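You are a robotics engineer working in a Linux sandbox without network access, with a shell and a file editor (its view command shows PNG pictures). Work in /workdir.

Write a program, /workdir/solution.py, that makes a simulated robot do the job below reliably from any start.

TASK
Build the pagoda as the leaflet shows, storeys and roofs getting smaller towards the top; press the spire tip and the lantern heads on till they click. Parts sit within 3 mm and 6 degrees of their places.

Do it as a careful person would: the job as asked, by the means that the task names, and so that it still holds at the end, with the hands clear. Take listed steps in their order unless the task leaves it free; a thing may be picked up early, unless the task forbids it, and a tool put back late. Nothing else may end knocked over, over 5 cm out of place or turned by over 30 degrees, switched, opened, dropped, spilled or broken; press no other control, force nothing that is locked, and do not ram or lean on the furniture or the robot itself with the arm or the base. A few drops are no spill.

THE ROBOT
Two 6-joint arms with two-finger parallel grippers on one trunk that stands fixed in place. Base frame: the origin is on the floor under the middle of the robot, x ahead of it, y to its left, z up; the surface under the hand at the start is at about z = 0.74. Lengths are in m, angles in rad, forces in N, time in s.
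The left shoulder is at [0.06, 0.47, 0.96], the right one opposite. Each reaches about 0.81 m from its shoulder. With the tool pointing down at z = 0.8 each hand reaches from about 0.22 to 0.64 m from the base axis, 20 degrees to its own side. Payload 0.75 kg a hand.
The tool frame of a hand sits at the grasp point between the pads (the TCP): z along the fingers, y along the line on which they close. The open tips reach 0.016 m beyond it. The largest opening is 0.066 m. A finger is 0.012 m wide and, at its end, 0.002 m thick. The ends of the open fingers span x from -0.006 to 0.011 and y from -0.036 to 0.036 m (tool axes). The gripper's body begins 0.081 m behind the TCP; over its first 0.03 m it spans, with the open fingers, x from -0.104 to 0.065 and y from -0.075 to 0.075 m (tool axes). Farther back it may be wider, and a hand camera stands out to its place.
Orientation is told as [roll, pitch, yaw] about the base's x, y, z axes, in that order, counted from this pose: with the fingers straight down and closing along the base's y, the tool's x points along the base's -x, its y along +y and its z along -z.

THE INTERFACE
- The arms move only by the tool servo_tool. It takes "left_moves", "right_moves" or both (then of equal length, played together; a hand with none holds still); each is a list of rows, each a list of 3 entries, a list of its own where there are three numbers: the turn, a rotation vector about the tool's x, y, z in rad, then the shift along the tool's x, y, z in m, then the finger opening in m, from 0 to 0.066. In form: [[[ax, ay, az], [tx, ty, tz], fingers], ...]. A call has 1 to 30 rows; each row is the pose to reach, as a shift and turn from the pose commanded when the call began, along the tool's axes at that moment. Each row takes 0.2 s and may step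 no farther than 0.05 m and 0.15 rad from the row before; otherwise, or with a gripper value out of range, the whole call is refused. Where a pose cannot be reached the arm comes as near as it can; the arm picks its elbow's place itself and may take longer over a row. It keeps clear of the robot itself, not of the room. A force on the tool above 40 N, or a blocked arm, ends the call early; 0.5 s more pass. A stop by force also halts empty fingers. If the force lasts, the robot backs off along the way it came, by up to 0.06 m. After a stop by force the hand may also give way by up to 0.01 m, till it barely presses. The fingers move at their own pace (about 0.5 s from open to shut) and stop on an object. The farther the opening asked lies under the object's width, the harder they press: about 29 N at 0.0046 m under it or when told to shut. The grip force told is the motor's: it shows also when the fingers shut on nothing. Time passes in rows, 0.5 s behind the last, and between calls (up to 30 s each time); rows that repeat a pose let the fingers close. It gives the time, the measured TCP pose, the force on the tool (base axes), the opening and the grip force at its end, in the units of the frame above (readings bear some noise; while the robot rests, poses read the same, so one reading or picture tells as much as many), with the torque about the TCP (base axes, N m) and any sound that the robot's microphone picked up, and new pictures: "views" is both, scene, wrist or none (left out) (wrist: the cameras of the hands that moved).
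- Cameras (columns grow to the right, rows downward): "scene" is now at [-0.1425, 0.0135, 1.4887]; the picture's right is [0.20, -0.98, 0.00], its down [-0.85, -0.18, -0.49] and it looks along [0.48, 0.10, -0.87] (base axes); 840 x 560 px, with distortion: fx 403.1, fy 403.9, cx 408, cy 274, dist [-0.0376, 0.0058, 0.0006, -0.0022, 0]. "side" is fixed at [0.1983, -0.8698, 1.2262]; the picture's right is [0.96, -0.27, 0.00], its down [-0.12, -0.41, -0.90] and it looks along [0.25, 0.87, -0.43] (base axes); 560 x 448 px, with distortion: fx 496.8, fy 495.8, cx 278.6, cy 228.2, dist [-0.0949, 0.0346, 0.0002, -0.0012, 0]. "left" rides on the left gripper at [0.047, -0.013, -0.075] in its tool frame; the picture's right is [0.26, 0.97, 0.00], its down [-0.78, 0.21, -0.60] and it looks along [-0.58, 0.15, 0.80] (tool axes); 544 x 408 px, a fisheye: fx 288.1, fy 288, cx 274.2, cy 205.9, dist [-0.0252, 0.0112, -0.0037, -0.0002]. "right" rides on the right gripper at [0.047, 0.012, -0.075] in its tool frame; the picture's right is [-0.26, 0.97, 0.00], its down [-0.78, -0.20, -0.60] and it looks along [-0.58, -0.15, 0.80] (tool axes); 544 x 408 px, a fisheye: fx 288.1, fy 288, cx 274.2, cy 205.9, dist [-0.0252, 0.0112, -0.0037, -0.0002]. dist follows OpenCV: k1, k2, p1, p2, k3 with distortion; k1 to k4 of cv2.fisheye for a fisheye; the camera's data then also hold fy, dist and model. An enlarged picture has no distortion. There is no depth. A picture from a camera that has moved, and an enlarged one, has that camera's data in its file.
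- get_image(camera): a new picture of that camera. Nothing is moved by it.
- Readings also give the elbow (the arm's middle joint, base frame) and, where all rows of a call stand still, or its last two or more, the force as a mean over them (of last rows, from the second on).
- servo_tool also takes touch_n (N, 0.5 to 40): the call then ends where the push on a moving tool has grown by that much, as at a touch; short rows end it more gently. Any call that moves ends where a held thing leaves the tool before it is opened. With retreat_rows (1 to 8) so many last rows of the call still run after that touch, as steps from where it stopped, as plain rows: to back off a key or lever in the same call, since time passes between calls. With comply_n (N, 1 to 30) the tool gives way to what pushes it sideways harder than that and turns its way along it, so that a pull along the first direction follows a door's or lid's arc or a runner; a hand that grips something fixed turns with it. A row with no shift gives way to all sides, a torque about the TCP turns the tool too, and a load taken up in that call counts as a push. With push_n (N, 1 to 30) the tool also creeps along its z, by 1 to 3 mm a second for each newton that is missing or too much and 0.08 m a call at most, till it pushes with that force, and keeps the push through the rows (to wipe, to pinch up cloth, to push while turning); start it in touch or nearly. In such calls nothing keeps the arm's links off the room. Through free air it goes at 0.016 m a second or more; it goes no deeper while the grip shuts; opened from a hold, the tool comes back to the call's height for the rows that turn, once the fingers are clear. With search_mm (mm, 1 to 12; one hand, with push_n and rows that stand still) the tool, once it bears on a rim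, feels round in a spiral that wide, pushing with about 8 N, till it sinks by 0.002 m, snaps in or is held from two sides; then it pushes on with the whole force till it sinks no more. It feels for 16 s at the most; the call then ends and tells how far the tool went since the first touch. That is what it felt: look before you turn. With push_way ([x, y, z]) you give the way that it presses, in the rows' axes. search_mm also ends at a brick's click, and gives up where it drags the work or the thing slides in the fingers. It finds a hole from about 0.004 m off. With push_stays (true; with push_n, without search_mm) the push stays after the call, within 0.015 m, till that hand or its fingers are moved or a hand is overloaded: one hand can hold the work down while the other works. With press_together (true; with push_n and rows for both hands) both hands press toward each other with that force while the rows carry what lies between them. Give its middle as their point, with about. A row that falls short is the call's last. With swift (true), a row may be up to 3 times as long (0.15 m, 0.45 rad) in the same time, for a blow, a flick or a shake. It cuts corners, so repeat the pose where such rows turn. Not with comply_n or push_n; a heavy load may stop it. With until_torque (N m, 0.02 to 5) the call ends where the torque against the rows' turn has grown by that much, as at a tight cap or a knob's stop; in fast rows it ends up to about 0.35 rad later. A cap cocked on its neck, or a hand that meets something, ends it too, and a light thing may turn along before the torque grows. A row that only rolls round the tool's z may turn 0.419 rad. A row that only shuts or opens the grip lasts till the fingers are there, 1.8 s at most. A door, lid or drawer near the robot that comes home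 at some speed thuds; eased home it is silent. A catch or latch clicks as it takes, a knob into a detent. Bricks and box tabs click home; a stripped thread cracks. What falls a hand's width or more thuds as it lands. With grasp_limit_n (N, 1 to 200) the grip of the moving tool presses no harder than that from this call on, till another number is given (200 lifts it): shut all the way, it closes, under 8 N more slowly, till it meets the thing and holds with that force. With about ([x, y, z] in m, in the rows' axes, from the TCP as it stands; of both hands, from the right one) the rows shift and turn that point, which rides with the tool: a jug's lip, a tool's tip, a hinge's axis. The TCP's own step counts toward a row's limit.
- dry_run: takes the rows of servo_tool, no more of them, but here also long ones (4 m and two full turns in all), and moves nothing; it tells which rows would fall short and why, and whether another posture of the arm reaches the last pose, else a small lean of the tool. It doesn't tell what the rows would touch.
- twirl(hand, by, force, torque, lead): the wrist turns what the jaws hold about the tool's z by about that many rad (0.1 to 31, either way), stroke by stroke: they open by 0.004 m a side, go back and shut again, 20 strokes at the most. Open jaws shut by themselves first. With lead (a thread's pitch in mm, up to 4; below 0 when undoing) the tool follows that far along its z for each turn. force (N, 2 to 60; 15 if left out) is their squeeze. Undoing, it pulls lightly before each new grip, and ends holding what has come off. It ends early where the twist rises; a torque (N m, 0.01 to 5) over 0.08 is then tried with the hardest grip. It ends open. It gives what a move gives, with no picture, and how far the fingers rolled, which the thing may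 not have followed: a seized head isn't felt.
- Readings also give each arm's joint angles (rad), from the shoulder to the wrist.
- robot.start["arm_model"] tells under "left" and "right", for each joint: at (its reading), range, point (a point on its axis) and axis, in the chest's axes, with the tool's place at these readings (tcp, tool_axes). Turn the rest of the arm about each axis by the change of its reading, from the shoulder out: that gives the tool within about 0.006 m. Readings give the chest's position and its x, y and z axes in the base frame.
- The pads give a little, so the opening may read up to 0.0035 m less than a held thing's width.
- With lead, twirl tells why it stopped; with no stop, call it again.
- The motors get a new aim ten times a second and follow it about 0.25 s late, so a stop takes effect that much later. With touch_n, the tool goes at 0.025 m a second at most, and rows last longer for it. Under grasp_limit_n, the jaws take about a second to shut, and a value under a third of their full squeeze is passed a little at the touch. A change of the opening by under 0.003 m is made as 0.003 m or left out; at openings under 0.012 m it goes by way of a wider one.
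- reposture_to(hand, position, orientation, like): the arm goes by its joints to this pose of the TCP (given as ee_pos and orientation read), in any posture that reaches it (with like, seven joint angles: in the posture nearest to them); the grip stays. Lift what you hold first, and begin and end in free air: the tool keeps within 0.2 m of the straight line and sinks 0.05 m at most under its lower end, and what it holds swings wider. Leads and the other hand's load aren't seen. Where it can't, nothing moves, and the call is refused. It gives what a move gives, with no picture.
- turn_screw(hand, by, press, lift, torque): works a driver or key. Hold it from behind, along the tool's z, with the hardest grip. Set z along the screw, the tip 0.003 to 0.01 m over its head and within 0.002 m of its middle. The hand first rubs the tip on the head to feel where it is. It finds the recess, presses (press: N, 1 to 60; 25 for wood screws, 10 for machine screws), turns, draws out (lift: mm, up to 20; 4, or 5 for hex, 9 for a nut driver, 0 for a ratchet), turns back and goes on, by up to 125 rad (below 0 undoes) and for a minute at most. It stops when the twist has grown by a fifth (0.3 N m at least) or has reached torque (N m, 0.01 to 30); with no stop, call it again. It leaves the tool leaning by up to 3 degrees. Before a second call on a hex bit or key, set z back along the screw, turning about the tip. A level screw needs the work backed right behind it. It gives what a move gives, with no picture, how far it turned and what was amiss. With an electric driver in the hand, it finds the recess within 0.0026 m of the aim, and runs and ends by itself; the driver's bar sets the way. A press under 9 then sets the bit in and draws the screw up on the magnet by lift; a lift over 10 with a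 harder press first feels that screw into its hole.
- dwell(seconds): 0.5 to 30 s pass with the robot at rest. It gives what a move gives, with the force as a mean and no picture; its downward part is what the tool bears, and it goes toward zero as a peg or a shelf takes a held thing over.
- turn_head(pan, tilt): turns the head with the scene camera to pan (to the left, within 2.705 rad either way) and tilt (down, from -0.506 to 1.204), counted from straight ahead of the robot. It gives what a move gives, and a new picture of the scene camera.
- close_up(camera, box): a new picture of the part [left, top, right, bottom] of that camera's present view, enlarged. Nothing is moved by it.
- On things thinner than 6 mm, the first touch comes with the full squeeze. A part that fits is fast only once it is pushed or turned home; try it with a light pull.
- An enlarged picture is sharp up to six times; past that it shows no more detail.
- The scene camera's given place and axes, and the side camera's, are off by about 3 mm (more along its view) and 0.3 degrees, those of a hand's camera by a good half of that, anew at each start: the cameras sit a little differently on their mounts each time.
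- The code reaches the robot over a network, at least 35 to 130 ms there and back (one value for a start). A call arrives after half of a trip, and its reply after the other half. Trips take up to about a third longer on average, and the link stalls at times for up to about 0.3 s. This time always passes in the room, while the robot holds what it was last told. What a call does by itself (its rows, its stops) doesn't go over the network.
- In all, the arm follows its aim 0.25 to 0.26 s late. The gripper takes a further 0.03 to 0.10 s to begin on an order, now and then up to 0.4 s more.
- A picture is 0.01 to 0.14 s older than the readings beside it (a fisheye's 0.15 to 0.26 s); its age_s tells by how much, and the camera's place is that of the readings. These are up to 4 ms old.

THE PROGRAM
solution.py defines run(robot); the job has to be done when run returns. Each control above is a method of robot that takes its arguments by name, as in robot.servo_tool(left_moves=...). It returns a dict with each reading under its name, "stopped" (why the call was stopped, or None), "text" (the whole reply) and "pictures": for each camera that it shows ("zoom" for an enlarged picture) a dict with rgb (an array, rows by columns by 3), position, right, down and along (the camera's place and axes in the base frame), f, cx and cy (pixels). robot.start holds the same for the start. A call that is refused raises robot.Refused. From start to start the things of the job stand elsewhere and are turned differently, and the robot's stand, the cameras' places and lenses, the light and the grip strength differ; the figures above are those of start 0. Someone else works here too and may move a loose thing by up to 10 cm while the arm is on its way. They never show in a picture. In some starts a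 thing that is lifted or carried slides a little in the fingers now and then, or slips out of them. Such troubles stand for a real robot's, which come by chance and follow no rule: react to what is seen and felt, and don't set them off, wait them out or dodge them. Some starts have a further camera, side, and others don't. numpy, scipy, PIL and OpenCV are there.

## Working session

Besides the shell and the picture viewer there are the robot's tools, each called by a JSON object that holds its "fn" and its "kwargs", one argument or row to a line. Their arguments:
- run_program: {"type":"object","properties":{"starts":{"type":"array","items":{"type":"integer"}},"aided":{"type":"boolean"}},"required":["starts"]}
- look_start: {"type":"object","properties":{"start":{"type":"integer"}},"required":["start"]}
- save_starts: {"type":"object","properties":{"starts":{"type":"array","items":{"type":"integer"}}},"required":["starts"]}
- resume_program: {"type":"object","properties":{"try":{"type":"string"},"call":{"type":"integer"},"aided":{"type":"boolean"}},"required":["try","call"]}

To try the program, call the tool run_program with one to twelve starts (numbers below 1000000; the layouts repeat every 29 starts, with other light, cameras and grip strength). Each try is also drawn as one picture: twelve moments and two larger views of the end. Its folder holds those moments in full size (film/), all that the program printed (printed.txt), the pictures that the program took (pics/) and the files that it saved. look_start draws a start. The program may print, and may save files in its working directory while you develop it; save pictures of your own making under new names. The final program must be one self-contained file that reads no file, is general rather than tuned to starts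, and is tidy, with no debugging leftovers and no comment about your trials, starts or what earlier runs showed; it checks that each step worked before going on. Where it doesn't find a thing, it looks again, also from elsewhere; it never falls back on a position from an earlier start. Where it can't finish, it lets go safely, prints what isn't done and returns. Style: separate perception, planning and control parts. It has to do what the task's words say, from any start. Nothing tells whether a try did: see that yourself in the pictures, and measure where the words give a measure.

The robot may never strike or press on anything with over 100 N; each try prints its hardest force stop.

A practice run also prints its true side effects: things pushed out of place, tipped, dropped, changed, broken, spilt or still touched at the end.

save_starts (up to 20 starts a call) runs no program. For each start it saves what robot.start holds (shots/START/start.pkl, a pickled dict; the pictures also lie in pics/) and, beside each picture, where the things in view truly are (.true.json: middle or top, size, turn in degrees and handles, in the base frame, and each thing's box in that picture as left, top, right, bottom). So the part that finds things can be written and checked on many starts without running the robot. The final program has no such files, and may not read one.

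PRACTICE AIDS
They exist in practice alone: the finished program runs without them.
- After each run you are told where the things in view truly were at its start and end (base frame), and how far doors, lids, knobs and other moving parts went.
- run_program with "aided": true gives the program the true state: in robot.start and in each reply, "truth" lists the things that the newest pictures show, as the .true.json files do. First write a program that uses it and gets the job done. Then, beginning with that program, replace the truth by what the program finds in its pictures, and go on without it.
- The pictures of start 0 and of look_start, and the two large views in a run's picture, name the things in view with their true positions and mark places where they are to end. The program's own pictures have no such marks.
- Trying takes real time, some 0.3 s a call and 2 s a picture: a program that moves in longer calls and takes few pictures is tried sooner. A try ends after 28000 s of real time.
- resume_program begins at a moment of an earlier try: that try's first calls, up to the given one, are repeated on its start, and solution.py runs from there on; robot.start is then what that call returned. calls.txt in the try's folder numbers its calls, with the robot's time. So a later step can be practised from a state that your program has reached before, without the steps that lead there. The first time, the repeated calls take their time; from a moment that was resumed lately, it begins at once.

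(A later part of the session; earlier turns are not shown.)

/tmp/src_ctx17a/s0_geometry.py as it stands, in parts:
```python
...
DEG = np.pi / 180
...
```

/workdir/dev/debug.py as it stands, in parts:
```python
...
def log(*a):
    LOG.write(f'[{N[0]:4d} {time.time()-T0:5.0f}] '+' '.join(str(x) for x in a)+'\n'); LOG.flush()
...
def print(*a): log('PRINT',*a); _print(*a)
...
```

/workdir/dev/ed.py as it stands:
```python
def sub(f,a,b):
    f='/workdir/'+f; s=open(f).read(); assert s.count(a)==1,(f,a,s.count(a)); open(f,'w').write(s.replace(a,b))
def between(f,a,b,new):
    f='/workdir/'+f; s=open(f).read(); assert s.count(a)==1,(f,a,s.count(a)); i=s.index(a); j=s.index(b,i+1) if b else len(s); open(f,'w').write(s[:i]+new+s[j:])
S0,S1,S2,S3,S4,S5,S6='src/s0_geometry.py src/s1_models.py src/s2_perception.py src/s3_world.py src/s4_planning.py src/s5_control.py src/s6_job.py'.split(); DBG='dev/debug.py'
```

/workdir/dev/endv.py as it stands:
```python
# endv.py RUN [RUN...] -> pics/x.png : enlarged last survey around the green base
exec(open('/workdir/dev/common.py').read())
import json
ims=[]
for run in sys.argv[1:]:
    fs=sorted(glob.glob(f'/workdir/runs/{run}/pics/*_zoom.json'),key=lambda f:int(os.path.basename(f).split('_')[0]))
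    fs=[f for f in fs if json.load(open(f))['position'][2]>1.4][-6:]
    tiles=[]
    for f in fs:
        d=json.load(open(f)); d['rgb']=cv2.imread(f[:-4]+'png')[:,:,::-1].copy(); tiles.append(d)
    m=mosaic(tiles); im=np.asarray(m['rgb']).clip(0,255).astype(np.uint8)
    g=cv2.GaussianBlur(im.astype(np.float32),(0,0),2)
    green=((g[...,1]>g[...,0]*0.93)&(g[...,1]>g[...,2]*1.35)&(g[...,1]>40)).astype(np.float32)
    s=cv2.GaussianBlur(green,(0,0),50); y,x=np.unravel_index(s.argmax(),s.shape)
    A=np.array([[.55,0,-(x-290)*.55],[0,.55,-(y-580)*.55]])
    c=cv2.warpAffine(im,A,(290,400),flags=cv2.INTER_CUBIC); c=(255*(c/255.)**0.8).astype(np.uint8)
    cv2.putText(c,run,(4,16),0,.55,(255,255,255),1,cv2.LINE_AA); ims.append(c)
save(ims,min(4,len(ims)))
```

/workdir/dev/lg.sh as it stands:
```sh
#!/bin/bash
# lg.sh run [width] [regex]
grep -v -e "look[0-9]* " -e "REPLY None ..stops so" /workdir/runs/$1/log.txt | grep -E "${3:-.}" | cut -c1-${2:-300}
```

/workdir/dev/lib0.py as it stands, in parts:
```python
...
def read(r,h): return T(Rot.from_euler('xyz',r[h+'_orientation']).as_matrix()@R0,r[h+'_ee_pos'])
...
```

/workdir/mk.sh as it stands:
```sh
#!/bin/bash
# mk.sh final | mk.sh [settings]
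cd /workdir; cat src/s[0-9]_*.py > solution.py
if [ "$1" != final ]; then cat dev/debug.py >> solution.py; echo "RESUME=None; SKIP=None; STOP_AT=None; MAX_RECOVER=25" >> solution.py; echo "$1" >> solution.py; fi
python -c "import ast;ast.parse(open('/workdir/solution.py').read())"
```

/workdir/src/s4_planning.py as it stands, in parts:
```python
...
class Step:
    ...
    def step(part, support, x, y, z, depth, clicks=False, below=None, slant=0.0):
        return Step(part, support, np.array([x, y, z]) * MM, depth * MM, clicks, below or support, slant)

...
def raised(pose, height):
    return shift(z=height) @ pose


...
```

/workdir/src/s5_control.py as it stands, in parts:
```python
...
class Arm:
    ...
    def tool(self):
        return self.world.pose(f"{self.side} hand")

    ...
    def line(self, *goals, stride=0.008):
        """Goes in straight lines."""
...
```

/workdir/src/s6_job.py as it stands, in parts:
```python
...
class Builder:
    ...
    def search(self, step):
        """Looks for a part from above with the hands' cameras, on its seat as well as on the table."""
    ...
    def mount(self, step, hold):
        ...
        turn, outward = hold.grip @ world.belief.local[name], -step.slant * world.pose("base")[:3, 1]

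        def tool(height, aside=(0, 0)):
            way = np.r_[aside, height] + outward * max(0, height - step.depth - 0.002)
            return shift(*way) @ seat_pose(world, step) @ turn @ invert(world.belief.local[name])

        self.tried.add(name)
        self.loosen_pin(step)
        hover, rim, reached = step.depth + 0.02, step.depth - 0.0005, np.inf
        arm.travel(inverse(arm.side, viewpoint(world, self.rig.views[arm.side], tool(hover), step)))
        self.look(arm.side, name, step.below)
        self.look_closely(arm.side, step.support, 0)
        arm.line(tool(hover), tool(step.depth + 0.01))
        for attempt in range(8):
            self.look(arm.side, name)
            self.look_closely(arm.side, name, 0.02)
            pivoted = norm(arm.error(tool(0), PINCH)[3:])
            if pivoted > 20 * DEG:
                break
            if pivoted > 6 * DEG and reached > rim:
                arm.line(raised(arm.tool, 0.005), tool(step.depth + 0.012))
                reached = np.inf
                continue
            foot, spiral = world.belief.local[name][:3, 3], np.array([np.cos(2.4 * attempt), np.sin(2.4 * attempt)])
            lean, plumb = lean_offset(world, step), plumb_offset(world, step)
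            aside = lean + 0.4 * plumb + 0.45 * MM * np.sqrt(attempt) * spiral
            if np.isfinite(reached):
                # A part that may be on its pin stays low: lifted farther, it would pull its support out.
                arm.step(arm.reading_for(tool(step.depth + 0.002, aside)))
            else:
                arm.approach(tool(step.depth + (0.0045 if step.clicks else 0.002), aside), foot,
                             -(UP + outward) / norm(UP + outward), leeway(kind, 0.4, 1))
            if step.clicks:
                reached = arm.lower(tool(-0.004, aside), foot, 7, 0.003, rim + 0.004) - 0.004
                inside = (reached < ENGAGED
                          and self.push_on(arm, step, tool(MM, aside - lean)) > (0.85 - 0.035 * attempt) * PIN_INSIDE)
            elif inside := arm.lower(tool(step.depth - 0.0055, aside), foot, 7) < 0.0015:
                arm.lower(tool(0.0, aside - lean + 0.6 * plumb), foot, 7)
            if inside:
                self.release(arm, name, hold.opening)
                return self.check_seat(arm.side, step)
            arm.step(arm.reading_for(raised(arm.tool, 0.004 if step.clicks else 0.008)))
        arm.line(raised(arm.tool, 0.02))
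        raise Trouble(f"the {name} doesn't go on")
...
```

{"fn": "run_program", "kwargs": {
  "starts": [290,295,298,302,305,310,316]
}}

```text
start 290: the program ran to its end; ended at 1492 s after 968 calls; force stops 0; side effects: none; picture: runs/046_start290/film.png
truly, at the start (base frame, m): pagoda base middle [0.401, 0.021, 0.76], turned 69.0 degrees; stone stairs middle [0.33, -0.15, 0.761], turned -90.0 degrees; first storey middle [0.55, -0.32, 0.758], turned -90.0 degrees; first roof middle [0.581, 0.22, 0.762], turned 17.0 degrees; second storey middle [0.475, -0.15, 0.758], turned -90.0 degrees; second roof middle [0.418, 0.208, 0.762], turned -90.0 degrees; third storey middle [0.597, -0.413, 0.752], turned -47.0 degrees; third roof middle [0.595, 0.362, 0.762], turned -2.0 degrees; fourth storey middle [0.543, -0.207, 0.758], turned -92.0 degrees; fourth roof middle [0.331, 0.44, 0.757], turned -36.0 degrees; fifth storey middle [0.695, -0.262, 0.752], turned -74.0 degrees; fifth roof middle [0.452, 0.385, 0.765], turned -65.0 degrees; spire middle [0.475, -0.325, 0.777], turned -90.0 degrees; spire ring middle [0.302, -0.193, 0.752], turned 103.0 degrees; spire ring middle [0.461, -0.403, 0.746], turned -48.0 degrees; spire ring middle [0.425, -0.257, 0.752], turned 98.0 degrees
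truly, at the end (base frame, m): pagoda base middle [0.401, 0.021, 0.76], turned 69.0 degrees; stone stairs middle [0.429, 0.009, 0.761], turned 69.0 degrees; first storey middle [0.377, 0.03, 0.784], turned -111.0 degrees; first roof middle [0.377, 0.03, 0.804], turned -21.0 degrees; second storey middle [0.377, 0.03, 0.821], turned -111.0 degrees; second roof middle [0.377, 0.03, 0.842], turned 159.0 degrees; third storey middle [0.377, 0.03, 0.859], turned 69.0 degrees; third roof middle [0.377, 0.031, 0.879], turned -21.0 degrees; fourth storey middle [0.377, 0.031, 0.896], turned -21.0 degrees; fourth roof middle [0.377, 0.03, 0.916], turned 69.0 degrees; fifth storey middle [0.377, 0.03, 0.933], turned -21.0 degrees; fifth roof middle [0.377, 0.03, 0.956], turned -21.0 degrees; spire middle [0.377, 0.03, 0.99], turned -120.0 degrees; spire ring middle [0.378, 0.03, 0.981], turned -43.0 degrees; spire ring middle [0.378, 0.03, 0.993], turned -178.0 degrees; spire ring middle [0.378, 0.03, 1.005], turned -133.0 degrees
The pagoda is built.
calls 968 looks 173 real 1966s cpu 233s

start 295: the program ran to its end; ended at 1819 s after 1095 calls; force stops 0; side effects: none; picture: runs/046_start295/film.png
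truly, at the start (base frame, m): pagoda base middle [0.454, 0.11, 0.76], turned -92.0 degrees; stone stairs middle [0.453, -0.306, 0.755], turned -25.0 degrees; first storey middle [0.55, -0.22, 0.758], turned -90.0 degrees; first roof middle [0.557, 0.312, 0.762], turned -90.0 degrees; second storey middle [0.411, -0.045, 0.758], turned 114.0 degrees; second roof middle [0.393, 0.305, 0.762], turned -28.0 degrees; third storey middle [0.475, -0.135, 0.758], turned -90.0 degrees; third roof middle [0.567, 0.458, 0.762], turned -90.0 degrees; fourth storey middle [0.556, -0.067, 0.758], turned 129.0 degrees; fourth roof middle [0.343, 0.458, 0.762], turned -90.0 degrees; fifth storey middle [0.692, -0.192, 0.752], turned 69.0 degrees; fifth roof middle [0.453, 0.458, 0.765], turned -90.0 degrees; spire middle [0.475, -0.225, 0.777], turned -90.0 degrees; spire ring middle [0.333, -0.057, 0.752], turned -113.0 degrees; spire ring middle [0.277, -0.309, 0.746], turned -133.0 degrees; spire ring middle [0.398, -0.285, 0.746], turned -88.0 degrees
truly, at the end (base frame, m): pagoda base middle [0.455, 0.11, 0.76], turned -91.0 degrees; stone stairs middle [0.424, 0.111, 0.761], turned -91.0 degrees; first storey middle [0.48, 0.109, 0.784], turned 89.0 degrees; first roof middle [0.479, 0.109, 0.804], turned -91.0 degrees; second storey middle [0.479, 0.109, 0.821], turned 179.0 degrees; second roof middle [0.479, 0.11, 0.842], turned 89.0 degrees; third storey middle [0.479, 0.109, 0.859], turned 179.0 degrees; third roof middle [0.479, 0.109, 0.879], turned -92.0 degrees; fourth storey middle [0.48, 0.109, 0.896], turned -92.0 degrees; fourth roof middle [0.48, 0.109, 0.916], turned -2.0 degrees; fifth storey middle [0.48, 0.109, 0.933], turned 178.0 degrees; fifth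 roof middle [0.48, 0.109, 0.956], turned -1.0 degrees; spire middle [0.48, 0.109, 0.99], turned -124.0 degrees; spire ring middle [0.48, 0.109, 1.005], turned -99.0 degrees; spire ring middle [0.48, 0.109, 0.981], turned -52.0 degrees; spire ring middle [0.48, 0.109, 0.993], turned -57.0 degrees
Trouble: the stairs isn't as it was.
Trouble: the right arm was stopped: stopped in row 12 (right hand): the held thing left the tool; the commanded pose is now the measured one.
The pagoda is built.
calls 1095 looks 187 real 2228s cpu 332s

start 298: the program ran to its end; ended at 1427 s after 951 calls; force stops 0; side effects: none; picture: runs/046_start298/film.png
truly, at the start (base frame, m): pagoda base middle [0.38, 0.265, 0.76], turned -85.0 degrees; stone stairs middle [0.301, 0.067, 0.761], turned -27.0 degrees; first storey middle [0.609, -0.07, 0.752], turned 147.0 degrees; first roof middle [0.519, 0.468, 0.762], turned -85.0 degrees; second storey middle [0.392, -0.158, 0.752], turned -140.0 degrees; second roof middle [0.38, 0.452, 0.762], turned -85.0 degrees; third storey middle [0.435, 0.017, 0.758], turned 13.0 degrees; third roof middle [0.516, 0.615, 0.762], turned -85.0 degrees; fourth storey middle [0.5, 0.1, 0.758], turned -90.0 degrees; fourth roof middle [0.293, 0.595, 0.762], turned -85.0 degrees; fifth storey middle [0.516, 0.03, 0.758], turned -85.0 degrees; fifth roof middle [0.402, 0.605, 0.765], turned -85.0 degrees; spire middle [0.425, -0.075, 0.777], turned -90.0 degrees; spire ring middle [0.383, 0.114, 0.752], turned 72.0 degrees; spire ring middle [0.35, 0.045, 0.752], turned -90.0 degrees; spire ring middle [0.279, -0.059, 0.752], turned -151.0 degrees
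truly, at the end (base frame, m): pagoda base middle [0.379, 0.266, 0.76], turned -85.0 degrees; stone stairs middle [0.349, 0.262, 0.761], turned -85.0 degrees; first storey middle [0.404, 0.268, 0.784], turned -85.0 degrees; first roof middle [0.404, 0.267, 0.804], turned -175.0 degrees; second storey middle [0.404, 0.267, 0.821], turned 5.0 degrees; second roof middle [0.404, 0.267, 0.842], turned -85.0 degrees; third storey middle [0.404, 0.267, 0.859], turned -175.0 degrees; third roof middle [0.404, 0.267, 0.879], turned -85.0 degrees; fourth storey middle [0.405, 0.267, 0.896], turned 95.0 degrees; fourth roof middle [0.405, 0.268, 0.916], turned -175.0 degrees; fifth storey middle [0.405, 0.268, 0.933], turned 95.0 degrees; fifth roof middle [0.405, 0.268, 0.956], turned -175.0 degrees; spire middle [0.404, 0.267, 0.99], turned -34.0 degrees; spire ring middle [0.404, 0.267, 1.005], turned 79.0 degrees; spire ring middle [0.404, 0.267, 0.981], turned -123.0 degrees; spire ring middle [0.404, 0.267, 0.993], turned 45.0 degrees
The pagoda is built.
calls 951 looks 180 real 1830s cpu 224s

start 302: the program ran to its end; ended at 1460 s after 907 calls; force stops 0; side effects: none; picture: runs/046_start302/film.png
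truly, at the start (base frame, m): pagoda base middle [0.413, 0.245, 0.76], turned -90.0 degrees; stone stairs middle [0.28, 0.1, 0.761], turned -90.0 degrees; first storey middle [0.5, -0.07, 0.758], turned -90.0 degrees; first roof middle [0.5, 0.449, 0.762], turned 98.0 degrees; second storey middle [0.425, 0.1, 0.758], turned -90.0 degrees; second roof middle [0.364, 0.465, 0.762], turned -86.0 degrees; third storey middle [0.408, 0.03, 0.758], turned -173.0 degrees; third roof middle [0.541, 0.579, 0.762], turned -97.0 degrees; fourth storey middle [0.5, 0.1, 0.758], turned -90.0 degrees; fourth roof middle [0.271, 0.68, 0.757], turned -3.0 degrees; fifth storey middle [0.521, 0.026, 0.758], turned -60.0 degrees; fifth roof middle [0.384, 0.595, 0.765], turned 93.0 degrees; spire middle [0.425, -0.075, 0.777], turned -90.0 degrees; spire ring middle [0.351, 0.068, 0.752], turned -100.0 degrees; spire ring middle [0.517, -0.151, 0.746], turned -70.0 degrees; spire ring middle [0.316, 0.001, 0.752], turned 15.0 degrees
truly, at the end (base frame, m): pagoda base middle [0.413, 0.245, 0.76], turned -90.0 degrees; stone stairs middle [0.383, 0.245, 0.761], turned -90.0 degrees; first storey middle [0.439, 0.245, 0.784], turned 0.0 degrees; first roof middle [0.439, 0.246, 0.804], turned 90.0 degrees; second storey middle [0.438, 0.245, 0.821], turned 0.0 degrees; second roof middle [0.438, 0.245, 0.842], turned -90.0 degrees; third storey middle [0.438, 0.245, 0.859], turned -90.0 degrees; third roof middle [0.438, 0.245, 0.879], turned 90.0 degrees; fourth storey middle [0.438, 0.246, 0.896], turned 0.0 degrees; fourth roof middle [0.439, 0.246, 0.916], turned -180.0 degrees; fifth storey middle [0.439, 0.246, 0.933], turned -90.0 degrees; fifth roof middle [0.438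, 0.246, 0.956], turned 0.0 degrees; spire middle [0.438, 0.246, 0.99], turned -36.0 degrees; spire ring middle [0.438, 0.246, 0.993], turned 160.0 degrees; spire ring middle [0.438, 0.246, 1.005], turned -165.0 degrees; spire ring middle [0.438, 0.246, 0.981], turned -12.0 degrees
The pagoda is built.
calls 907 looks 168 real 1871s cpu 249s

start 305: the program ran to its end; ended at 1343 s after 882 calls; force stops 0; side effects: none; picture: runs/046_start305/film.png
truly, at the start (base frame, m): pagoda base middle [0.448, 0.328, 0.76], turned -86.0 degrees; stone stairs middle [0.338, 0.155, 0.761], turned -91.0 degrees; first storey middle [0.555, -0.018, 0.758], turned -91.0 degrees; first roof middle [0.559, 0.52, 0.762], turned -88.0 degrees; second storey middle [0.476, 0.132, 0.758], turned 59.0 degrees; second roof middle [0.369, 0.541, 0.762], turned 1.0 degrees; third storey middle [0.294, -0.112, 0.752], turned -103.0 degrees; third roof middle [0.691, 0.653, 0.756], turned -88.0 degrees; fourth storey middle [0.569, 0.135, 0.758], turned -114.0 degrees; fourth roof middle [0.34, 0.66, 0.762], turned -88.0 degrees; fifth storey middle [0.581, 0.074, 0.758], turned -179.0 degrees; fifth roof middle [0.443, 0.747, 0.759], turned 96.0 degrees; spire middle [0.48, -0.022, 0.777], turned -91.0 degrees; spire ring middle [0.408, 0.154, 0.752], turned -91.0 degrees; spire ring middle [0.375, 0.097, 0.752], turned -8.0 degrees; spire ring middle [0.506, -0.101, 0.746], turned -102.0 degrees
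truly, at the end (base frame, m): pagoda base middle [0.448, 0.328, 0.76], turned -86.0 degrees; stone stairs middle [0.417, 0.326, 0.761], turned -86.0 degrees; first storey middle [0.472, 0.33, 0.784], turned 94.0 degrees; first roof middle [0.472, 0.33, 0.804], turned -175.0 degrees; second storey middle [0.472, 0.33, 0.821], turned -176.0 degrees; second roof middle [0.472, 0.33, 0.842], turned 4.0 degrees; third storey middle [0.472, 0.33, 0.859], turned 95.0 degrees; third roof middle [0.472, 0.33, 0.879], turned 5.0 degrees; fourth storey middle [0.472, 0.33, 0.896], turned -175.0 degrees; fourth roof middle [0.472, 0.33, 0.916], turned 95.0 degrees; fifth storey middle [0.472, 0.329, 0.933], turned -85.0 degrees; fifth roof middle [0.472, 0.329, 0.956], turned -85.0 degrees; spire middle [0.473, 0.33, 0.99], turned -29.0 degrees; spire ring middle [0.473, 0.331, 1.005], turned -123.0 degrees; spire ring middle [0.473, 0.33, 0.981], turned 27.0 degrees; spire ring middle [0.473, 0.33, 0.993], turned 12.0 degrees
The pagoda is built.
calls 882 looks 164 real 1735s cpu 206s

start 310: the program ran to its end; ended at 1593 s after 937 calls; force stops 0; side effects: none; picture: runs/046_start310/film.png
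truly, at the start (base frame, m): pagoda base middle [0.473, 0.06, 0.76], turned -175.0 degrees; stone stairs middle [0.395, -0.093, 0.761], turned 120.0 degrees; first storey middle [0.718, -0.211, 0.752], turned -140.0 degrees; first roof middle [0.565, 0.252, 0.762], turned -90.0 degrees; second storey middle [0.453, -0.092, 0.758], turned -176.0 degrees; second roof middle [0.426, 0.248, 0.762], turned -90.0 degrees; third storey middle [0.475, -0.185, 0.758], turned -90.0 degrees; third roof middle [0.597, 0.41, 0.762], turned -12.0 degrees; fourth storey middle [0.55, -0.1, 0.758], turned -90.0 degrees; fourth roof middle [0.351, 0.398, 0.762], turned -90.0 degrees; fifth storey middle [0.574, -0.253, 0.758], turned 3.0 degrees; fifth roof middle [0.461, 0.398, 0.765], turned -90.0 degrees; spire middle [0.475, -0.275, 0.777], turned -90.0 degrees; spire ring middle [0.3, -0.281, 0.752], turned 16.0 degrees; spire ring middle [0.365, -0.169, 0.752], turned -135.0 degrees; spire ring middle [0.471, -0.353, 0.746], turned -129.0 degrees
truly, at the end (base frame, m): pagoda base middle [0.473, 0.06, 0.76], turned -175.0 degrees; stone stairs middle [0.47, 0.09, 0.761], turned -175.0 degrees; first storey middle [0.475, 0.035, 0.784], turned -85.0 degrees; first roof middle [0.475, 0.035, 0.804], turned -85.0 degrees; second storey middle [0.475, 0.036, 0.821], turned -175.0 degrees; second roof middle [0.476, 0.036, 0.842], turned 5.0 degrees; third storey middle [0.476, 0.036, 0.859], turned 5.0 degrees; third roof middle [0.476, 0.036, 0.879], turned -174.0 degrees; fourth storey middle [0.476, 0.036, 0.896], turned -84.0 degrees; fourth roof middle [0.476, 0.036, 0.916], turned 6.0 degrees; fifth storey middle [0.475, 0.036, 0.933], turned -84.0 degrees; fifth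 roof middle [0.475, 0.036, 0.956], turned 6.0 degrees; spire middle [0.475, 0.036, 0.99], turned 3.0 degrees; spire ring middle [0.475, 0.037, 1.005], turned -31.0 degrees; spire ring middle [0.475, 0.037, 0.993], turned 138.0 degrees; spire ring middle [0.475, 0.037, 0.981], turned 166.0 degrees
The pagoda is built.
calls 937 looks 160 real 1967s cpu 266s

start 316: the program ran to its end; ended at 1834 s after 1136 calls; force stops 0; side effects: none; picture: runs/046_start316/film.png
truly, at the start (base frame, m): pagoda base middle [0.46, 0.17, 0.76], turned -90.0 degrees; stone stairs middle [0.302, -0.046, 0.761], turned 74.0 degrees; first storey middle [0.545, -0.162, 0.758], turned -90.0 degrees; first roof middle [0.565, 0.362, 0.762], turned -86.0 degrees; second storey middle [0.469, 0.008, 0.758], turned -90.0 degrees; second roof middle [0.427, 0.348, 0.762], turned -86.0 degrees; third storey middle [0.442, -0.07, 0.758], turned -17.0 degrees; third roof middle [0.699, 0.514, 0.756], turned -105.0 degrees; fourth storey middle [0.551, -0.09, 0.758], turned 22.0 degrees; fourth roof middle [0.341, 0.492, 0.762], turned -86.0 degrees; fifth storey middle [0.652, -0.135, 0.752], turned -57.0 degrees; fifth roof middle [0.524, 0.502, 0.765], turned 54.0 degrees; spire middle [0.47, -0.167, 0.777], turned -90.0 degrees; spire ring middle [0.392, -0.011, 0.752], turned -71.0 degrees; spire ring middle [0.576, -0.25, 0.746], turned 147.0 degrees; spire ring middle [0.452, -0.128, 0.752], turned -80.0 degrees
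truly, at the end (base frame, m): pagoda base middle [0.46, 0.17, 0.76], turned -90.0 degrees; stone stairs middle [0.43, 0.169, 0.761], turned -89.0 degrees; first storey middle [0.485, 0.17, 0.784], turned 90.0 degrees; first roof middle [0.485, 0.17, 0.804], turned -90.0 degrees; second storey middle [0.486, 0.169, 0.821], turned -180.0 degrees; second roof middle [0.486, 0.169, 0.842], turned -180.0 degrees; third storey middle [0.486, 0.169, 0.859], turned -90.0 degrees; third roof middle [0.486, 0.169, 0.879], turned -179.0 degrees; fourth storey middle [0.485, 0.169, 0.896], turned -89.0 degrees; fourth roof middle [0.485, 0.169, 0.916], turned -180.0 degrees; fifth storey middle [0.485, 0.169, 0.933], turned -180.0 degrees; fifth roof middle [0.486, 0.169, 0.956], turned 90.0 degrees; spire middle [0.486, 0.169, 0.99], turned 60.0 degrees; spire ring middle [0.486, 0.169, 0.981], turned -50.0 degrees; spire ring middle [0.485, 0.17, 1.005], turned -150.0 degrees; spire ring middle [0.486, 0.17, 0.993], turned 141.0 degrees
The pagoda is built.
calls 1136 looks 192 real 2182s cpu 274s
```

```bash
cd /workdir; cp -r src /tmp/src_ctx17b; python - <<'EOF'
import glob,re
for f in sorted(glob.glob('/workdir/runs/046*/log.txt')):
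    run=f.split('/')[-2]
    cur=None; rows=[]; snaps=0
    for l in open(f):
        snaps+='heard: snap' in l
        m=re.search(r'\[ *(\d+).*MOUNT (.*?) (left|right)',l)
        if m: cur=[m[1],m[2],0]; rows.append(cur); continue
        if re.search(r'\] [A-Z]{4}',l) and 'REPLY' not in l: cur=None
        if cur is not None and ('  lower ' if cur[1].startswith(('head','tip')) else '  approach ') in l: cur[2]+=1
    print(run,'snaps',snaps,[r for r in rows if r[2]!=1])
EOF
dev/lg.sh 046_start295 170 | grep -B4 -A5 Trouble | cut -c1-170; python dev/endv.py 046_start290 046_start295 046_start298 046_start302 046_start305 046_start310 046_start316
```

```text
046_start290 snaps 3 [['442', 'roof 2', 3], ['770', 'ring 2', 4]]
046_start295 snaps 3 [['359', 'storey 1', 2], ['462', 'roof 2', 2]]
046_start298 snaps 3 [['26', 'stairs', 2], ['211', 'head 2', 5], ['683', 'spire', 3]]
046_start302 snaps 3 [['150', 'head 1', 2]]
046_start305 snaps 3 [['172', 'head 2', 4]]
046_start310 snaps 3 [['691', 'spire', 2]]
046_start316 snaps 3 [['425', 'storey 2', 2], ['628', 'roof 4', 3]]
[  13   124] SURVEY missing [] 34s
[  13   126] PICK stairs right [ 454. -303.  772.] lean15 o43 q[ 0.47  0.68  1.57 -0.18  1.1  -0.55] 
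[  16   154] PRINT Trouble: the stairs isn't as it was.
[  16   154] RECOVER
[  26   170]   ENTER stairs scene [455 -383 756] tilt 0 0.79
[  26   170] SURVEY missing [] 4s
[  26   172] PICK stairs right [ 457. -377.  772.] lean15 o56 q[ 0.32  0.62  1.71 -0.23  1.01 -0.69] 
[  35   197]   approach up [-1.9 -1.5 -3.4] [0.7 -0.1 -0.3] n 4 tilt [0.0 0.2 -0.1]
--
[ 300   629]   approach up [2.1 1.3 -1.4] [1.2 -0.0 0.6] [0.7 0.3 -0.3] n 6 tilt [-0.2 -0.1 0.3]
[ 303   632]   grasp w-1.1 [-0.1 -0.3 0.1 0.0 0.1 0.4]
[ 304   635] PUT_DOWN storey 1 right [311.  51. 763.] lean15 o66 q[ 1.15  0.88  1.21 -0.13  0.81  0.45] 
[ 305   639] REPLY stopped in row 12 (right hand): the held thing left the tool; the commanded pose is now the measured one ['stopped in row 12 (right hand): the held thi
[ 305   639] PRINT Trouble: the right arm was stopped: stopped in row 12 (right hand): the held thing left the tool; the commanded pose is now the measured one.
[ 305   639] RECOVER
[ 316   658]   ENTER tip scene [417 -241 755] tilt 90 0.73
[ 316   673]   ENTER storey 1 scene [471 -68 774] tilt 90 0.90
[ 316   673] SURVEY missing [] 20s
[ 316   674] PICK storey 1 right [473. -72. 782.] lean15 o66 q[0.68 0.97 0.95 0.28 1.19 1.63] 
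```

View /workdir/pics/x.png

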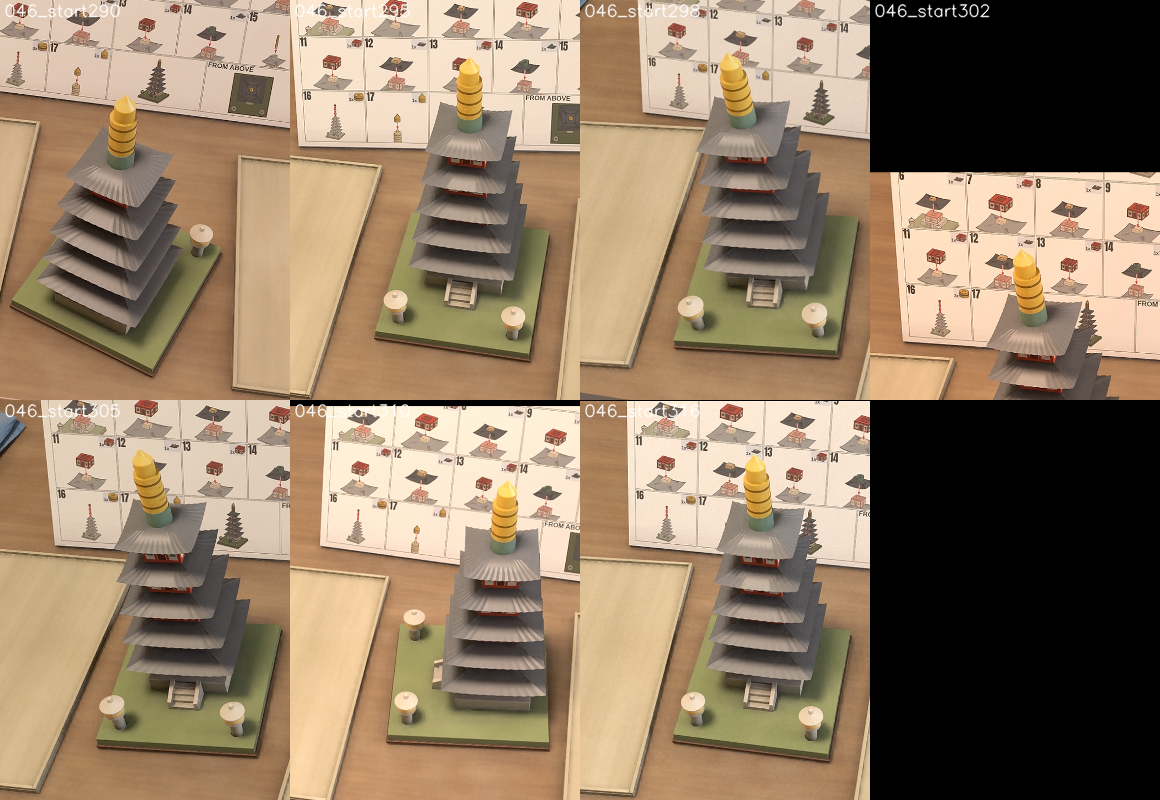

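```bash
cd /workdir && for r in 298 305; do dev/lg.sh 046_start$r 220 | awk '/MOUNT head 2/{f=1} /PICK storey 1/{f=0} f' | cut -c1-220; done; dev/lg.sh 046_start298 200 | awk '/MOUNT spire/{f=1} /PICK ring/{f=0} f' | cut -c1-200;  dev/lg.sh 046_start290 200 | awk '/MOUNT ring 2/{f=1} /PICK ring 3/{f=0} f' | cut -c1-200
```

```text
[ 211   461] MOUNT head 2 left [314. 190. 794.] lean30 o36 q[-0.96  0.66  1.61  0.26  1.34  0.4 ] 
[ 222   486]   approach up [0.0 1.1 -3.1] [-0.1 0.1 -0.1] n 4 tilt [-0.1 -0.0 0.0]
[ 225   489]   lower [0.5 -0.7 -14.8]1 [-1.5 1.0 -14.0]5 [-0.5 3.0 -13.8]5 tilt [0.5 0.2 0.1]
[ 231   497]   lower [-1.4 -0.0 -14.0]4 [-0.8 0.4 -13.3]10 tilt [-0.0 0.1 -0.1]
[ 237   505]   lower [-1.0 2.2 -13.5]3 [-0.2 -0.1 -13.2]7 tilt [0.0 -0.0 -0.2]
[ 243   512]   lower [-1.6 -0.3 -13.8]2 [-0.6 0.2 -13.2]9 tilt [0.0 -0.1 0.2]
[ 253   524]   lower [-0.2 0.7 -13.8]2 [-1.3 1.3 -12.6]3 [-1.8 1.6 -12.2]4 [-0.2 1.6 -11.2]4 [0.2 0.3 -10.5]7 [-0.1 -0.0 -10.1]10 tilt [0.0 0.1 -0.1]
[ 259   530]   press y31 x0 [-0.96 0.65 1.61 0.22 1.33 0.28] [0.1 0.1 4.1]10 [0.1 -0.1 3.5]14 [0.3 0.3 3.7]14 [0.3 0.3 3.7]13 [0.1 0.5 3.8]8 [-0.0 0.6 3.9]6
[ 260   533]   push_on True pin in part [-0.8 0.2 4.1] tilt 0
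[ 265   542]   seat head 2 [-0.2 -0.2 6.2] tilt 1.7 truth err None
[ 265   542] PRESS head 2
[ 276   555]   approach up [0.8 -1.0 -3.8] [-0.1 0.7 0.1] [-0.7 -0.1 0.1] n 6 tilt [-0.0 0.0 -0.1]
[ 292   571] REPLY None ['heard: snap']
[ 297   577]   press y-0 x-0 [-0.81 0.33 2.03 -0.04 0.73 -1.42] [-0.4 1.8 8.5]-2w6 [0.4 -0.7 8.3]-1w6 [0.2 -1.0 8.3]1w6 [0.2 -0.8 8.0]1w6 [-0.9 0.3 7.6]2w6 [-1.1 0.6 7.1]6w6 [-0.3 1.0 7.1]5w6 [0.2 0.8 6.8]7w6 [-0.1 0.9 6
[ 302   584]   seat head 2 [-0.2 0.0 0.9] tilt 0.5 truth err None
[ 172   386] MOUNT head 2 left [388. 258. 799.] lean0 o36 q[-0.58  0.42  1.93  0.    0.79  0.92] 
[ 184   414]   approach up [-0.6 0.6 -3.7] [-0.5 -0.3 -0.2] [-0.3 -0.1 -0.6] n 6 tilt [-0.0 -0.0 -0.1]
[ 188   419]   lower [0.4 -0.3 -14.9]2 [-0.6 0.3 -13.4]3 [-1.6 1.2 -13.0]4 [-2.1 1.5 -12.8]6 tilt [0.2 0.5 0.2]
[ 194   427]   lower [-0.7 1.0 -13.2]4 [-2.2 1.6 -13.1]9 tilt [0.5 0.6 -0.2]
[ 200   439]   lower [-0.5 0.9 -13.7]3 [-1.9 1.7 -13.5]10 tilt [0.6 0.4 0.2]
[ 208   451]   lower [0.8 -0.7 -12.3]3 [-1.0 0.7 -11.3]4 [-2.5 1.4 -10.9]5 [-2.6 2.0 -10.4]8 tilt [0.5 0.6 -0.1]
[ 217   462]   press y-3 x-1 [-0.54 0.40 1.94 -0.09 0.81 1.04] [1.5 -1.4 5.1]7 [-0.7 0.5 4.8]7 [-0.3 0.4 4.6]10 [-0.0 0.4 4.0]12 [-1.7 0.6 3.0]15 [-1.3 0.2 3.0]14 [-0.9 0.1 2.9]15 [-0.2 -0.1 2.9]11 [0.1 -0.1 2.9]8
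[ 218   465]   push_on True pin in part [0.6 -0.5 5.1] tilt 0
[ 223   475]   seat head 2 [-0.5 0.3 5.0] tilt 1.2 truth err None
[ 223   475] PRESS head 2
[ 230   486]   approach up [0.4 -0.1 -3.2] [0.2 -0.5 0.4] n 3 tilt [0.1 -0.1 -0.2]
[ 245   504] REPLY None ['heard: snap']
[ 250   511]   press y-0 x-1 [-0.55 0.39 1.93 -0.02 0.83 -0.74] [-0.8 1.4 7.2]-1w6 [0.7 0.2 7.1]-1w6 [-0.2 -0.6 7.2]1w6 [-0.3 -0.8 7.2]2w6 [-0.2 0.2 7.0]3w6 [-0.3 0.2 6.8]5w6 [-1.2 0.8 6.0]9w6 [-0.7 0.5 5.9]10w6 [0.2 -0.
[ 255   518]   seat head 2 [0.1 0.3 0.9] tilt 0.9 truth err None
[ 683  1220] MOUNT spire left [ 393.  271. 1014.] lean30 o19 q[-0.66 -0.17  2.01  0.32  0.86 -0.65] 
[ 694  1237]   approach up [0.2 -0.7 -0.5] [0.1 0.1 -0.1] n 6 tilt [0.1 -0.0 0.1]
[ 697  1243]   lower [-0.1 0.1 -4.6]5 [-1.4 0.8 -4.0]6 [-0.7 0.5 -3.7]9 tilt [0.1 0.4 0.1]
[ 703  1254]   approach up [0.3 0.0 -2.7] [-0.2 -0.3 0.3] n 3 tilt [-0.0 -0.0 0.2]
[ 706  1261]   lower [-0.5 -0.4 -4.8]4 [-1.8 0.6 -4.7]6 [-1.7 0.6 -4.4]9 tilt [0.1 0.5 0.1]
[ 717  1274]   approach up [-0.1 -0.7 -3.4] [-0.0 0.8 0.3] [-0.3 0.8 -0.5] [-0.1 0.1 0.0] n 8 tilt [0.1 -0.1 -0.1]
[ 719  1279]   lower [0.1 -0.2 -4.1]3 [-0.5 0.2 0.1]2 tilt [0.0 0.1 0.1]
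[ 722  1287]   lower [-0.6 -0.3 -6.5]3 [-0.4 -0.0 -2.5]3 [-0.2 0.2 -0.2]3 tilt [-0.0 0.0 0.1]
[ 727  1299]   seat spire [0.2 0.5 -0.1] tilt 0.1 truth err None
[ 770  1422] MOUNT ring 2 right [ 373.   28. 1005.] lean30 o34 q[ 1.12  0.55  1.04 -0.36  1.17 -2.35] 
[ 786  1455]   approach up [1.8 0.5 0.9] [0.3 -0.0 -1.3] [-0.5 -0.2 -0.9] [-0.4 0.2 -0.5] n 8 tilt [-0.1 -0.1 -0.1]
[ 788  1460]   lower [-0.7 -0.6 -4.4]4 [-0.2 -3.1 -3.6]8 tilt [-0.5 0.6 -0.2]
[ 800  1483]   approach up [0.8 0.2 -2.9] [-0.2 0.7 0.0] [-0.1 -0.3 0.1] n 6 tilt [-0.1 -0.2 0.1]
[ 804  1495]   lower [-0.8 -0.8 -4.9]4 [-0.7 -0.9 -4.9]2 [-0.2 -1.9 -4.6]6 [0.3 -2.0 -3.8]8 tilt [-0.5 0.5 0.1]
[ 814  1514]   approach up [0.4 0.1 -2.7] [-0.5 -0.3 0.4] [0.8 -0.6 0.7] [-0.5 0.1 0.5] n 7 tilt [-0.0 0.0 0.1]
[ 817  1522]   lower [-0.8 -0.6 -4.4]5 [-0.3 -1.1 -4.4]3 [-0.0 -2.7 -4.1]8 tilt [-0.9 0.4 -0.4]
[ 825  1540]   approach up [-0.2 0.1 -2.8] [-0.1 -0.8 -0.5] [-0.2 0.2 -0.2] n 5 tilt [-0.1 -0.1 0.1]
[ 827  1543]   lower [0.5 0.1 -3.0]4 [1.0 -0.2 0.6]2 tilt [0.2 -0.2 -0.1]
[ 834  1567]   lower [-0.4 0.0 -22.8]2 [0.4 -0.0 -20.5]2 [1.1 -0.2 -16.3]4 [0.8 -0.1 -11.3]3 [0.6 -0.5 -7.0]2 [0.2 0.1 -4.2]3 [0.2 -0.2 -0.4]2 tilt [0.1 0.0 0.1]
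[ 839  1581]   seat ring 2 [-0.8 0.4 0.3] tilt 2.0 truth err None
```

```bash
cd /workdir && python - <<'EOF'
exec(open('/workdir/dev/ed.py').read())
sub(S6,"hover, rim, reached = step.depth + 0.02, step.depth - 0.0005, np.inf","hover, rim, caught = step.depth + 0.02, step.depth - 0.0005, False")
sub(S6,'''            if pivoted > 6 * DEG and reached > rim:
                arm.line(raised(arm.tool, 0.005), tool(step.depth + 0.012))
                reached = np.inf
                continue
''','''            if pivoted > 6 * DEG and not caught:
                arm.line(tool(step.depth + 0.012))
                continue
''')
sub(S6,"            if np.isfinite(reached):\n","            if caught:\n")
sub(S6,'''rim + 0.004) - 0.004
''','''rim + 0.004) - 0.004
                caught |= reached < rim
''')
EOF
./mk.sh ""; dev/lg.sh 045_start281 150 | awk '/\[ 663 /{f=1} /PICK storey 2/{f=0} f' | grep -v "approach\|RECOVER\|  lower\|  press" | cut -c1-150 | head -60; cat dev/at.py | head -20
```

```text
[ 663  7126] PICK post 1 left [539. 138. 776.] lean30 o29 q[-0.44  0.94  1.11 -0.59  1.01 -1.18] 
[ 679  7157]   grasp w-1.5 [-2.5 -2.3 -2.4 0.4 -0.1 0.1]
[ 680  7177] PUT_DOWN post 1 left [528. 237. 768.] lean15 o23 q[-0.56  0.87  1.21  0.29  1.13 -1.74] 
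[ 689  7207] PICK post 1 left [536. 255. 761.] lean30 o36 q[-0.24  0.96  1.14 -0.53  1.25 -1.08] 
[ 700  7223]   grasp w-1.5 [0.7 0.4 0.1 -0.2 0.1 -0.1]
[ 701  7226] MOUNT post 1 left [528. 140. 779.] lean60 o23 q[-0.34  0.91  1.48 -1.46  0.91  2.23] 
[ 711  7260] PRINT Trouble: the left hand has met something.
[ 721  7302] SURVEY missing ['head 2'] 27s
[ 721  7342] PUT_DOWN post 1 left [350. 297. 762.] lean25 o36 q[-0.43  0.6   1.84 -0.21  1.1  -0.31] 
[ 739  7433] SURVEY missing ['head 2'] 38s
[ 739  7434] PICK post 1 left [350. 302. 761.] lean30 o36 q[-0.4   0.65  1.79 -0.22  1.2  -0.29] 
[ 753  7472]   grasp w-1.5 [-0.4 1.2 0.5 -0.3 0.3 -0.2]
[ 754  7476] MOUNT post 1 left [531. 139. 780.] lean60 o23 q[-0.31  1.03  1.2  -1.2   1.16  2.11] 
[ 762  7513] PRINT Trouble: the left hand has met something.
[ 772  7560] SURVEY missing ['head 2'] 28s
[ 781  7614] PRINT Trouble: no grip brings the post 1 to its seat.
[ 791  7664]   ENTER head 2 scene [300 304 760] tilt 56 0.69
[ 791  7665] SURVEY missing [] 42s
[ 791  7666] PICK post 1 left [346. 307. 760.] lean39 o36 q[-0.37  0.74  1.69 -0.25  1.37 -0.25] 
[ 805  7702]   grasp w-1.5 [-0.2 0.6 -3.9 0.4 -0.1 0.0]
[ 805  7703]   WAY OUT [0 0 4] [10 0 4] [10 0 35]
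[ 806  7708] MOUNT post 1 left [528. 143. 782.] lean60 o23 q[-0.33  0.91  1.47 -1.44  0.93  2.22] 
[ 816  7744] PRINT Trouble: the left hand has met something.
[ 826  7790]   ENTER head 2 scene [510 135 764] tilt 136 0.69
[ 826  7792] SURVEY missing [] 34s
[ 826  7806] PUT_DOWN post 1 left [332. 216. 771.] lean58 o23 q[-1.14  0.83  1.67  0.78  1.43 -2.62] 
[ 834  7846] PRINT Trouble: the post 1 isn't as it was.
[ 844  7874] SURVEY missing ['post 1'] 18s
[ 844  7874] SEARCH post 1
[ 865  8104]   ENTER post 1 left [438 8 776] tilt 90 0.27
[ 865  8127] PICK head 2 left [510. 134. 776.] lean16 o36 q[-0.6   0.8   1.32 -0.18  0.78  0.58] 
[ 882  8170]   grasp w-2.0 [0.0 0.5 0.3 -0.3 -0.0 0.2]
[ 883  8196] PUT_DOWN head 2 left [334. 215. 763.] lean40 o49 q[-1.    0.75  1.66  0.52  1.29  0.54] 
[ 891  8239] PRINT Trouble: the head 2 isn't as it was.
[ 901  8312]   ENTER head 2 scene [335 247 756] tilt 136 0.78
[ 901  8313]   ENTER post 1 scene [306 215 752] tilt 90 0.49
[ 901  8314] SURVEY missing [] 65s
[ 901  8343] PICK post 1 left [309. 214. 765.] lean15 o18 q[-0.72  0.54  1.9  -0.17  0.93  1.12] 
[ 904  8366]   ENTER post 1 left [307 215 751] tilt 97 0.78
[ 904  8366]   RECONSIDERED post 1 left [307 215 751] tilt 90 -> 97 0.78
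[ 904  8401] PICK post 1 left [311. 225. 762.] lean22 o18 q[-0.56  0.44  2.17 -0.73  0.6  -1.08] MAKESHIFT skew -20
[ 916  8432]   grasp w-1.5 [-0.5 -1.0 -0.4 0.0 0.2 -0.1]
[ 918  8469] PUT_DOWN post 1 left [532. 245. 764.] lean16 o36 q[-0.34  0.92  1.14 -0.29  1.2  -1.34] 
[ 920  8507] PRINT Trouble: the post 1 isn't as it was.
[ 940  8530] SURVEY missing [] 2s
[ 940  8531] PICK post 1 left [532. 252. 761.] lean30 o36 q[-0.24  0.91  1.23 -0.57  1.16 -1.13] 
[ 952  8549]   grasp w-1.5 [-0.6 -0.2 0.7 -0.1 -0.1 0.1]
[ 953  8551] MOUNT post 1 left [528. 140. 779.] lean60 o23 q[-0.31  1.02  1.23 -1.22  1.14  2.13] 
[1040  8691]   seat post 1 [0.2 -0.3 0.3] tilt 0.2 truth err None
[1050  8706] SURVEY missing [] 2s
[1050  8736] PICK head 2 left [341. 247. 765.] lean31 o49 q[-0.54  0.69  1.68 -0.25  1.26 -0.34] 
[1061  8770]   grasp w-2.0 [0.8 -0.1 -0.5 -0.3 0.5 0.2]
[1062  8805] PUT_DOWN head 2 left [344.  74. 763.] lean25 o49 q[-0.78  0.82  1.38 -0.47  1.1   2.08] 
[1082  8866] SURVEY missing [] 2s
[1082  8869] PICK head 2 left [334.  71. 763.] lean35 o49 q[-1.2   0.82  1.46  0.69  1.09 -2.13] 
[1094  8898]   grasp w-2.0 [0.2 0.6 0.8 -0.2 -0.1 0.3]
[1095  8916] PUT_DOWN head 2 left [333. 250. 763.] lean45 o49 q[-0.99  0.73  1.76  0.58  1.29  0.49] 
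[1116  8966] SURVEY missing [] 2s
[1116  8969] PICK head 2 left [339. 257. 768.] lean0 o49 q[-0.65  0.41  2.1  -0.    0.63 -0.65] 
[1128  8989]   grasp w-2.4 [0.6 0.9 0.5 -0.2 0.3 0.3]
# at.py cols run:call:x,y,z[:half] ...  first look at or after that call
exec(open('/workdir/dev/common.py').read())
import re
ims=[]
for a in sys.argv[2:]:
    run,n,p,*h=a.split(':'); L=open(f'/workdir/runs/{run}/log.txt').read()
    k,c=next((int(k),c) for m,k,c in re.findall(r'\[ *(\d+) +\d+\] +look(\d+) (\w+)',L) if int(m)>=int(n))
    w,v,d=load_look(run,k); half=int(h[0]) if h else 100
    im=cv2.resize(crop(w,v,point=np.array(eval(p))*MM,half=half,scale=max(1,round(200/half)),dots=len(h)>1),(400,400)); cv2.putText(im,f'{run[-3:]} {n} look{k}',(5,20),0,.6,(255,255,0),2); ims.append(im)
save(ims,int(sys.argv[1]))
```

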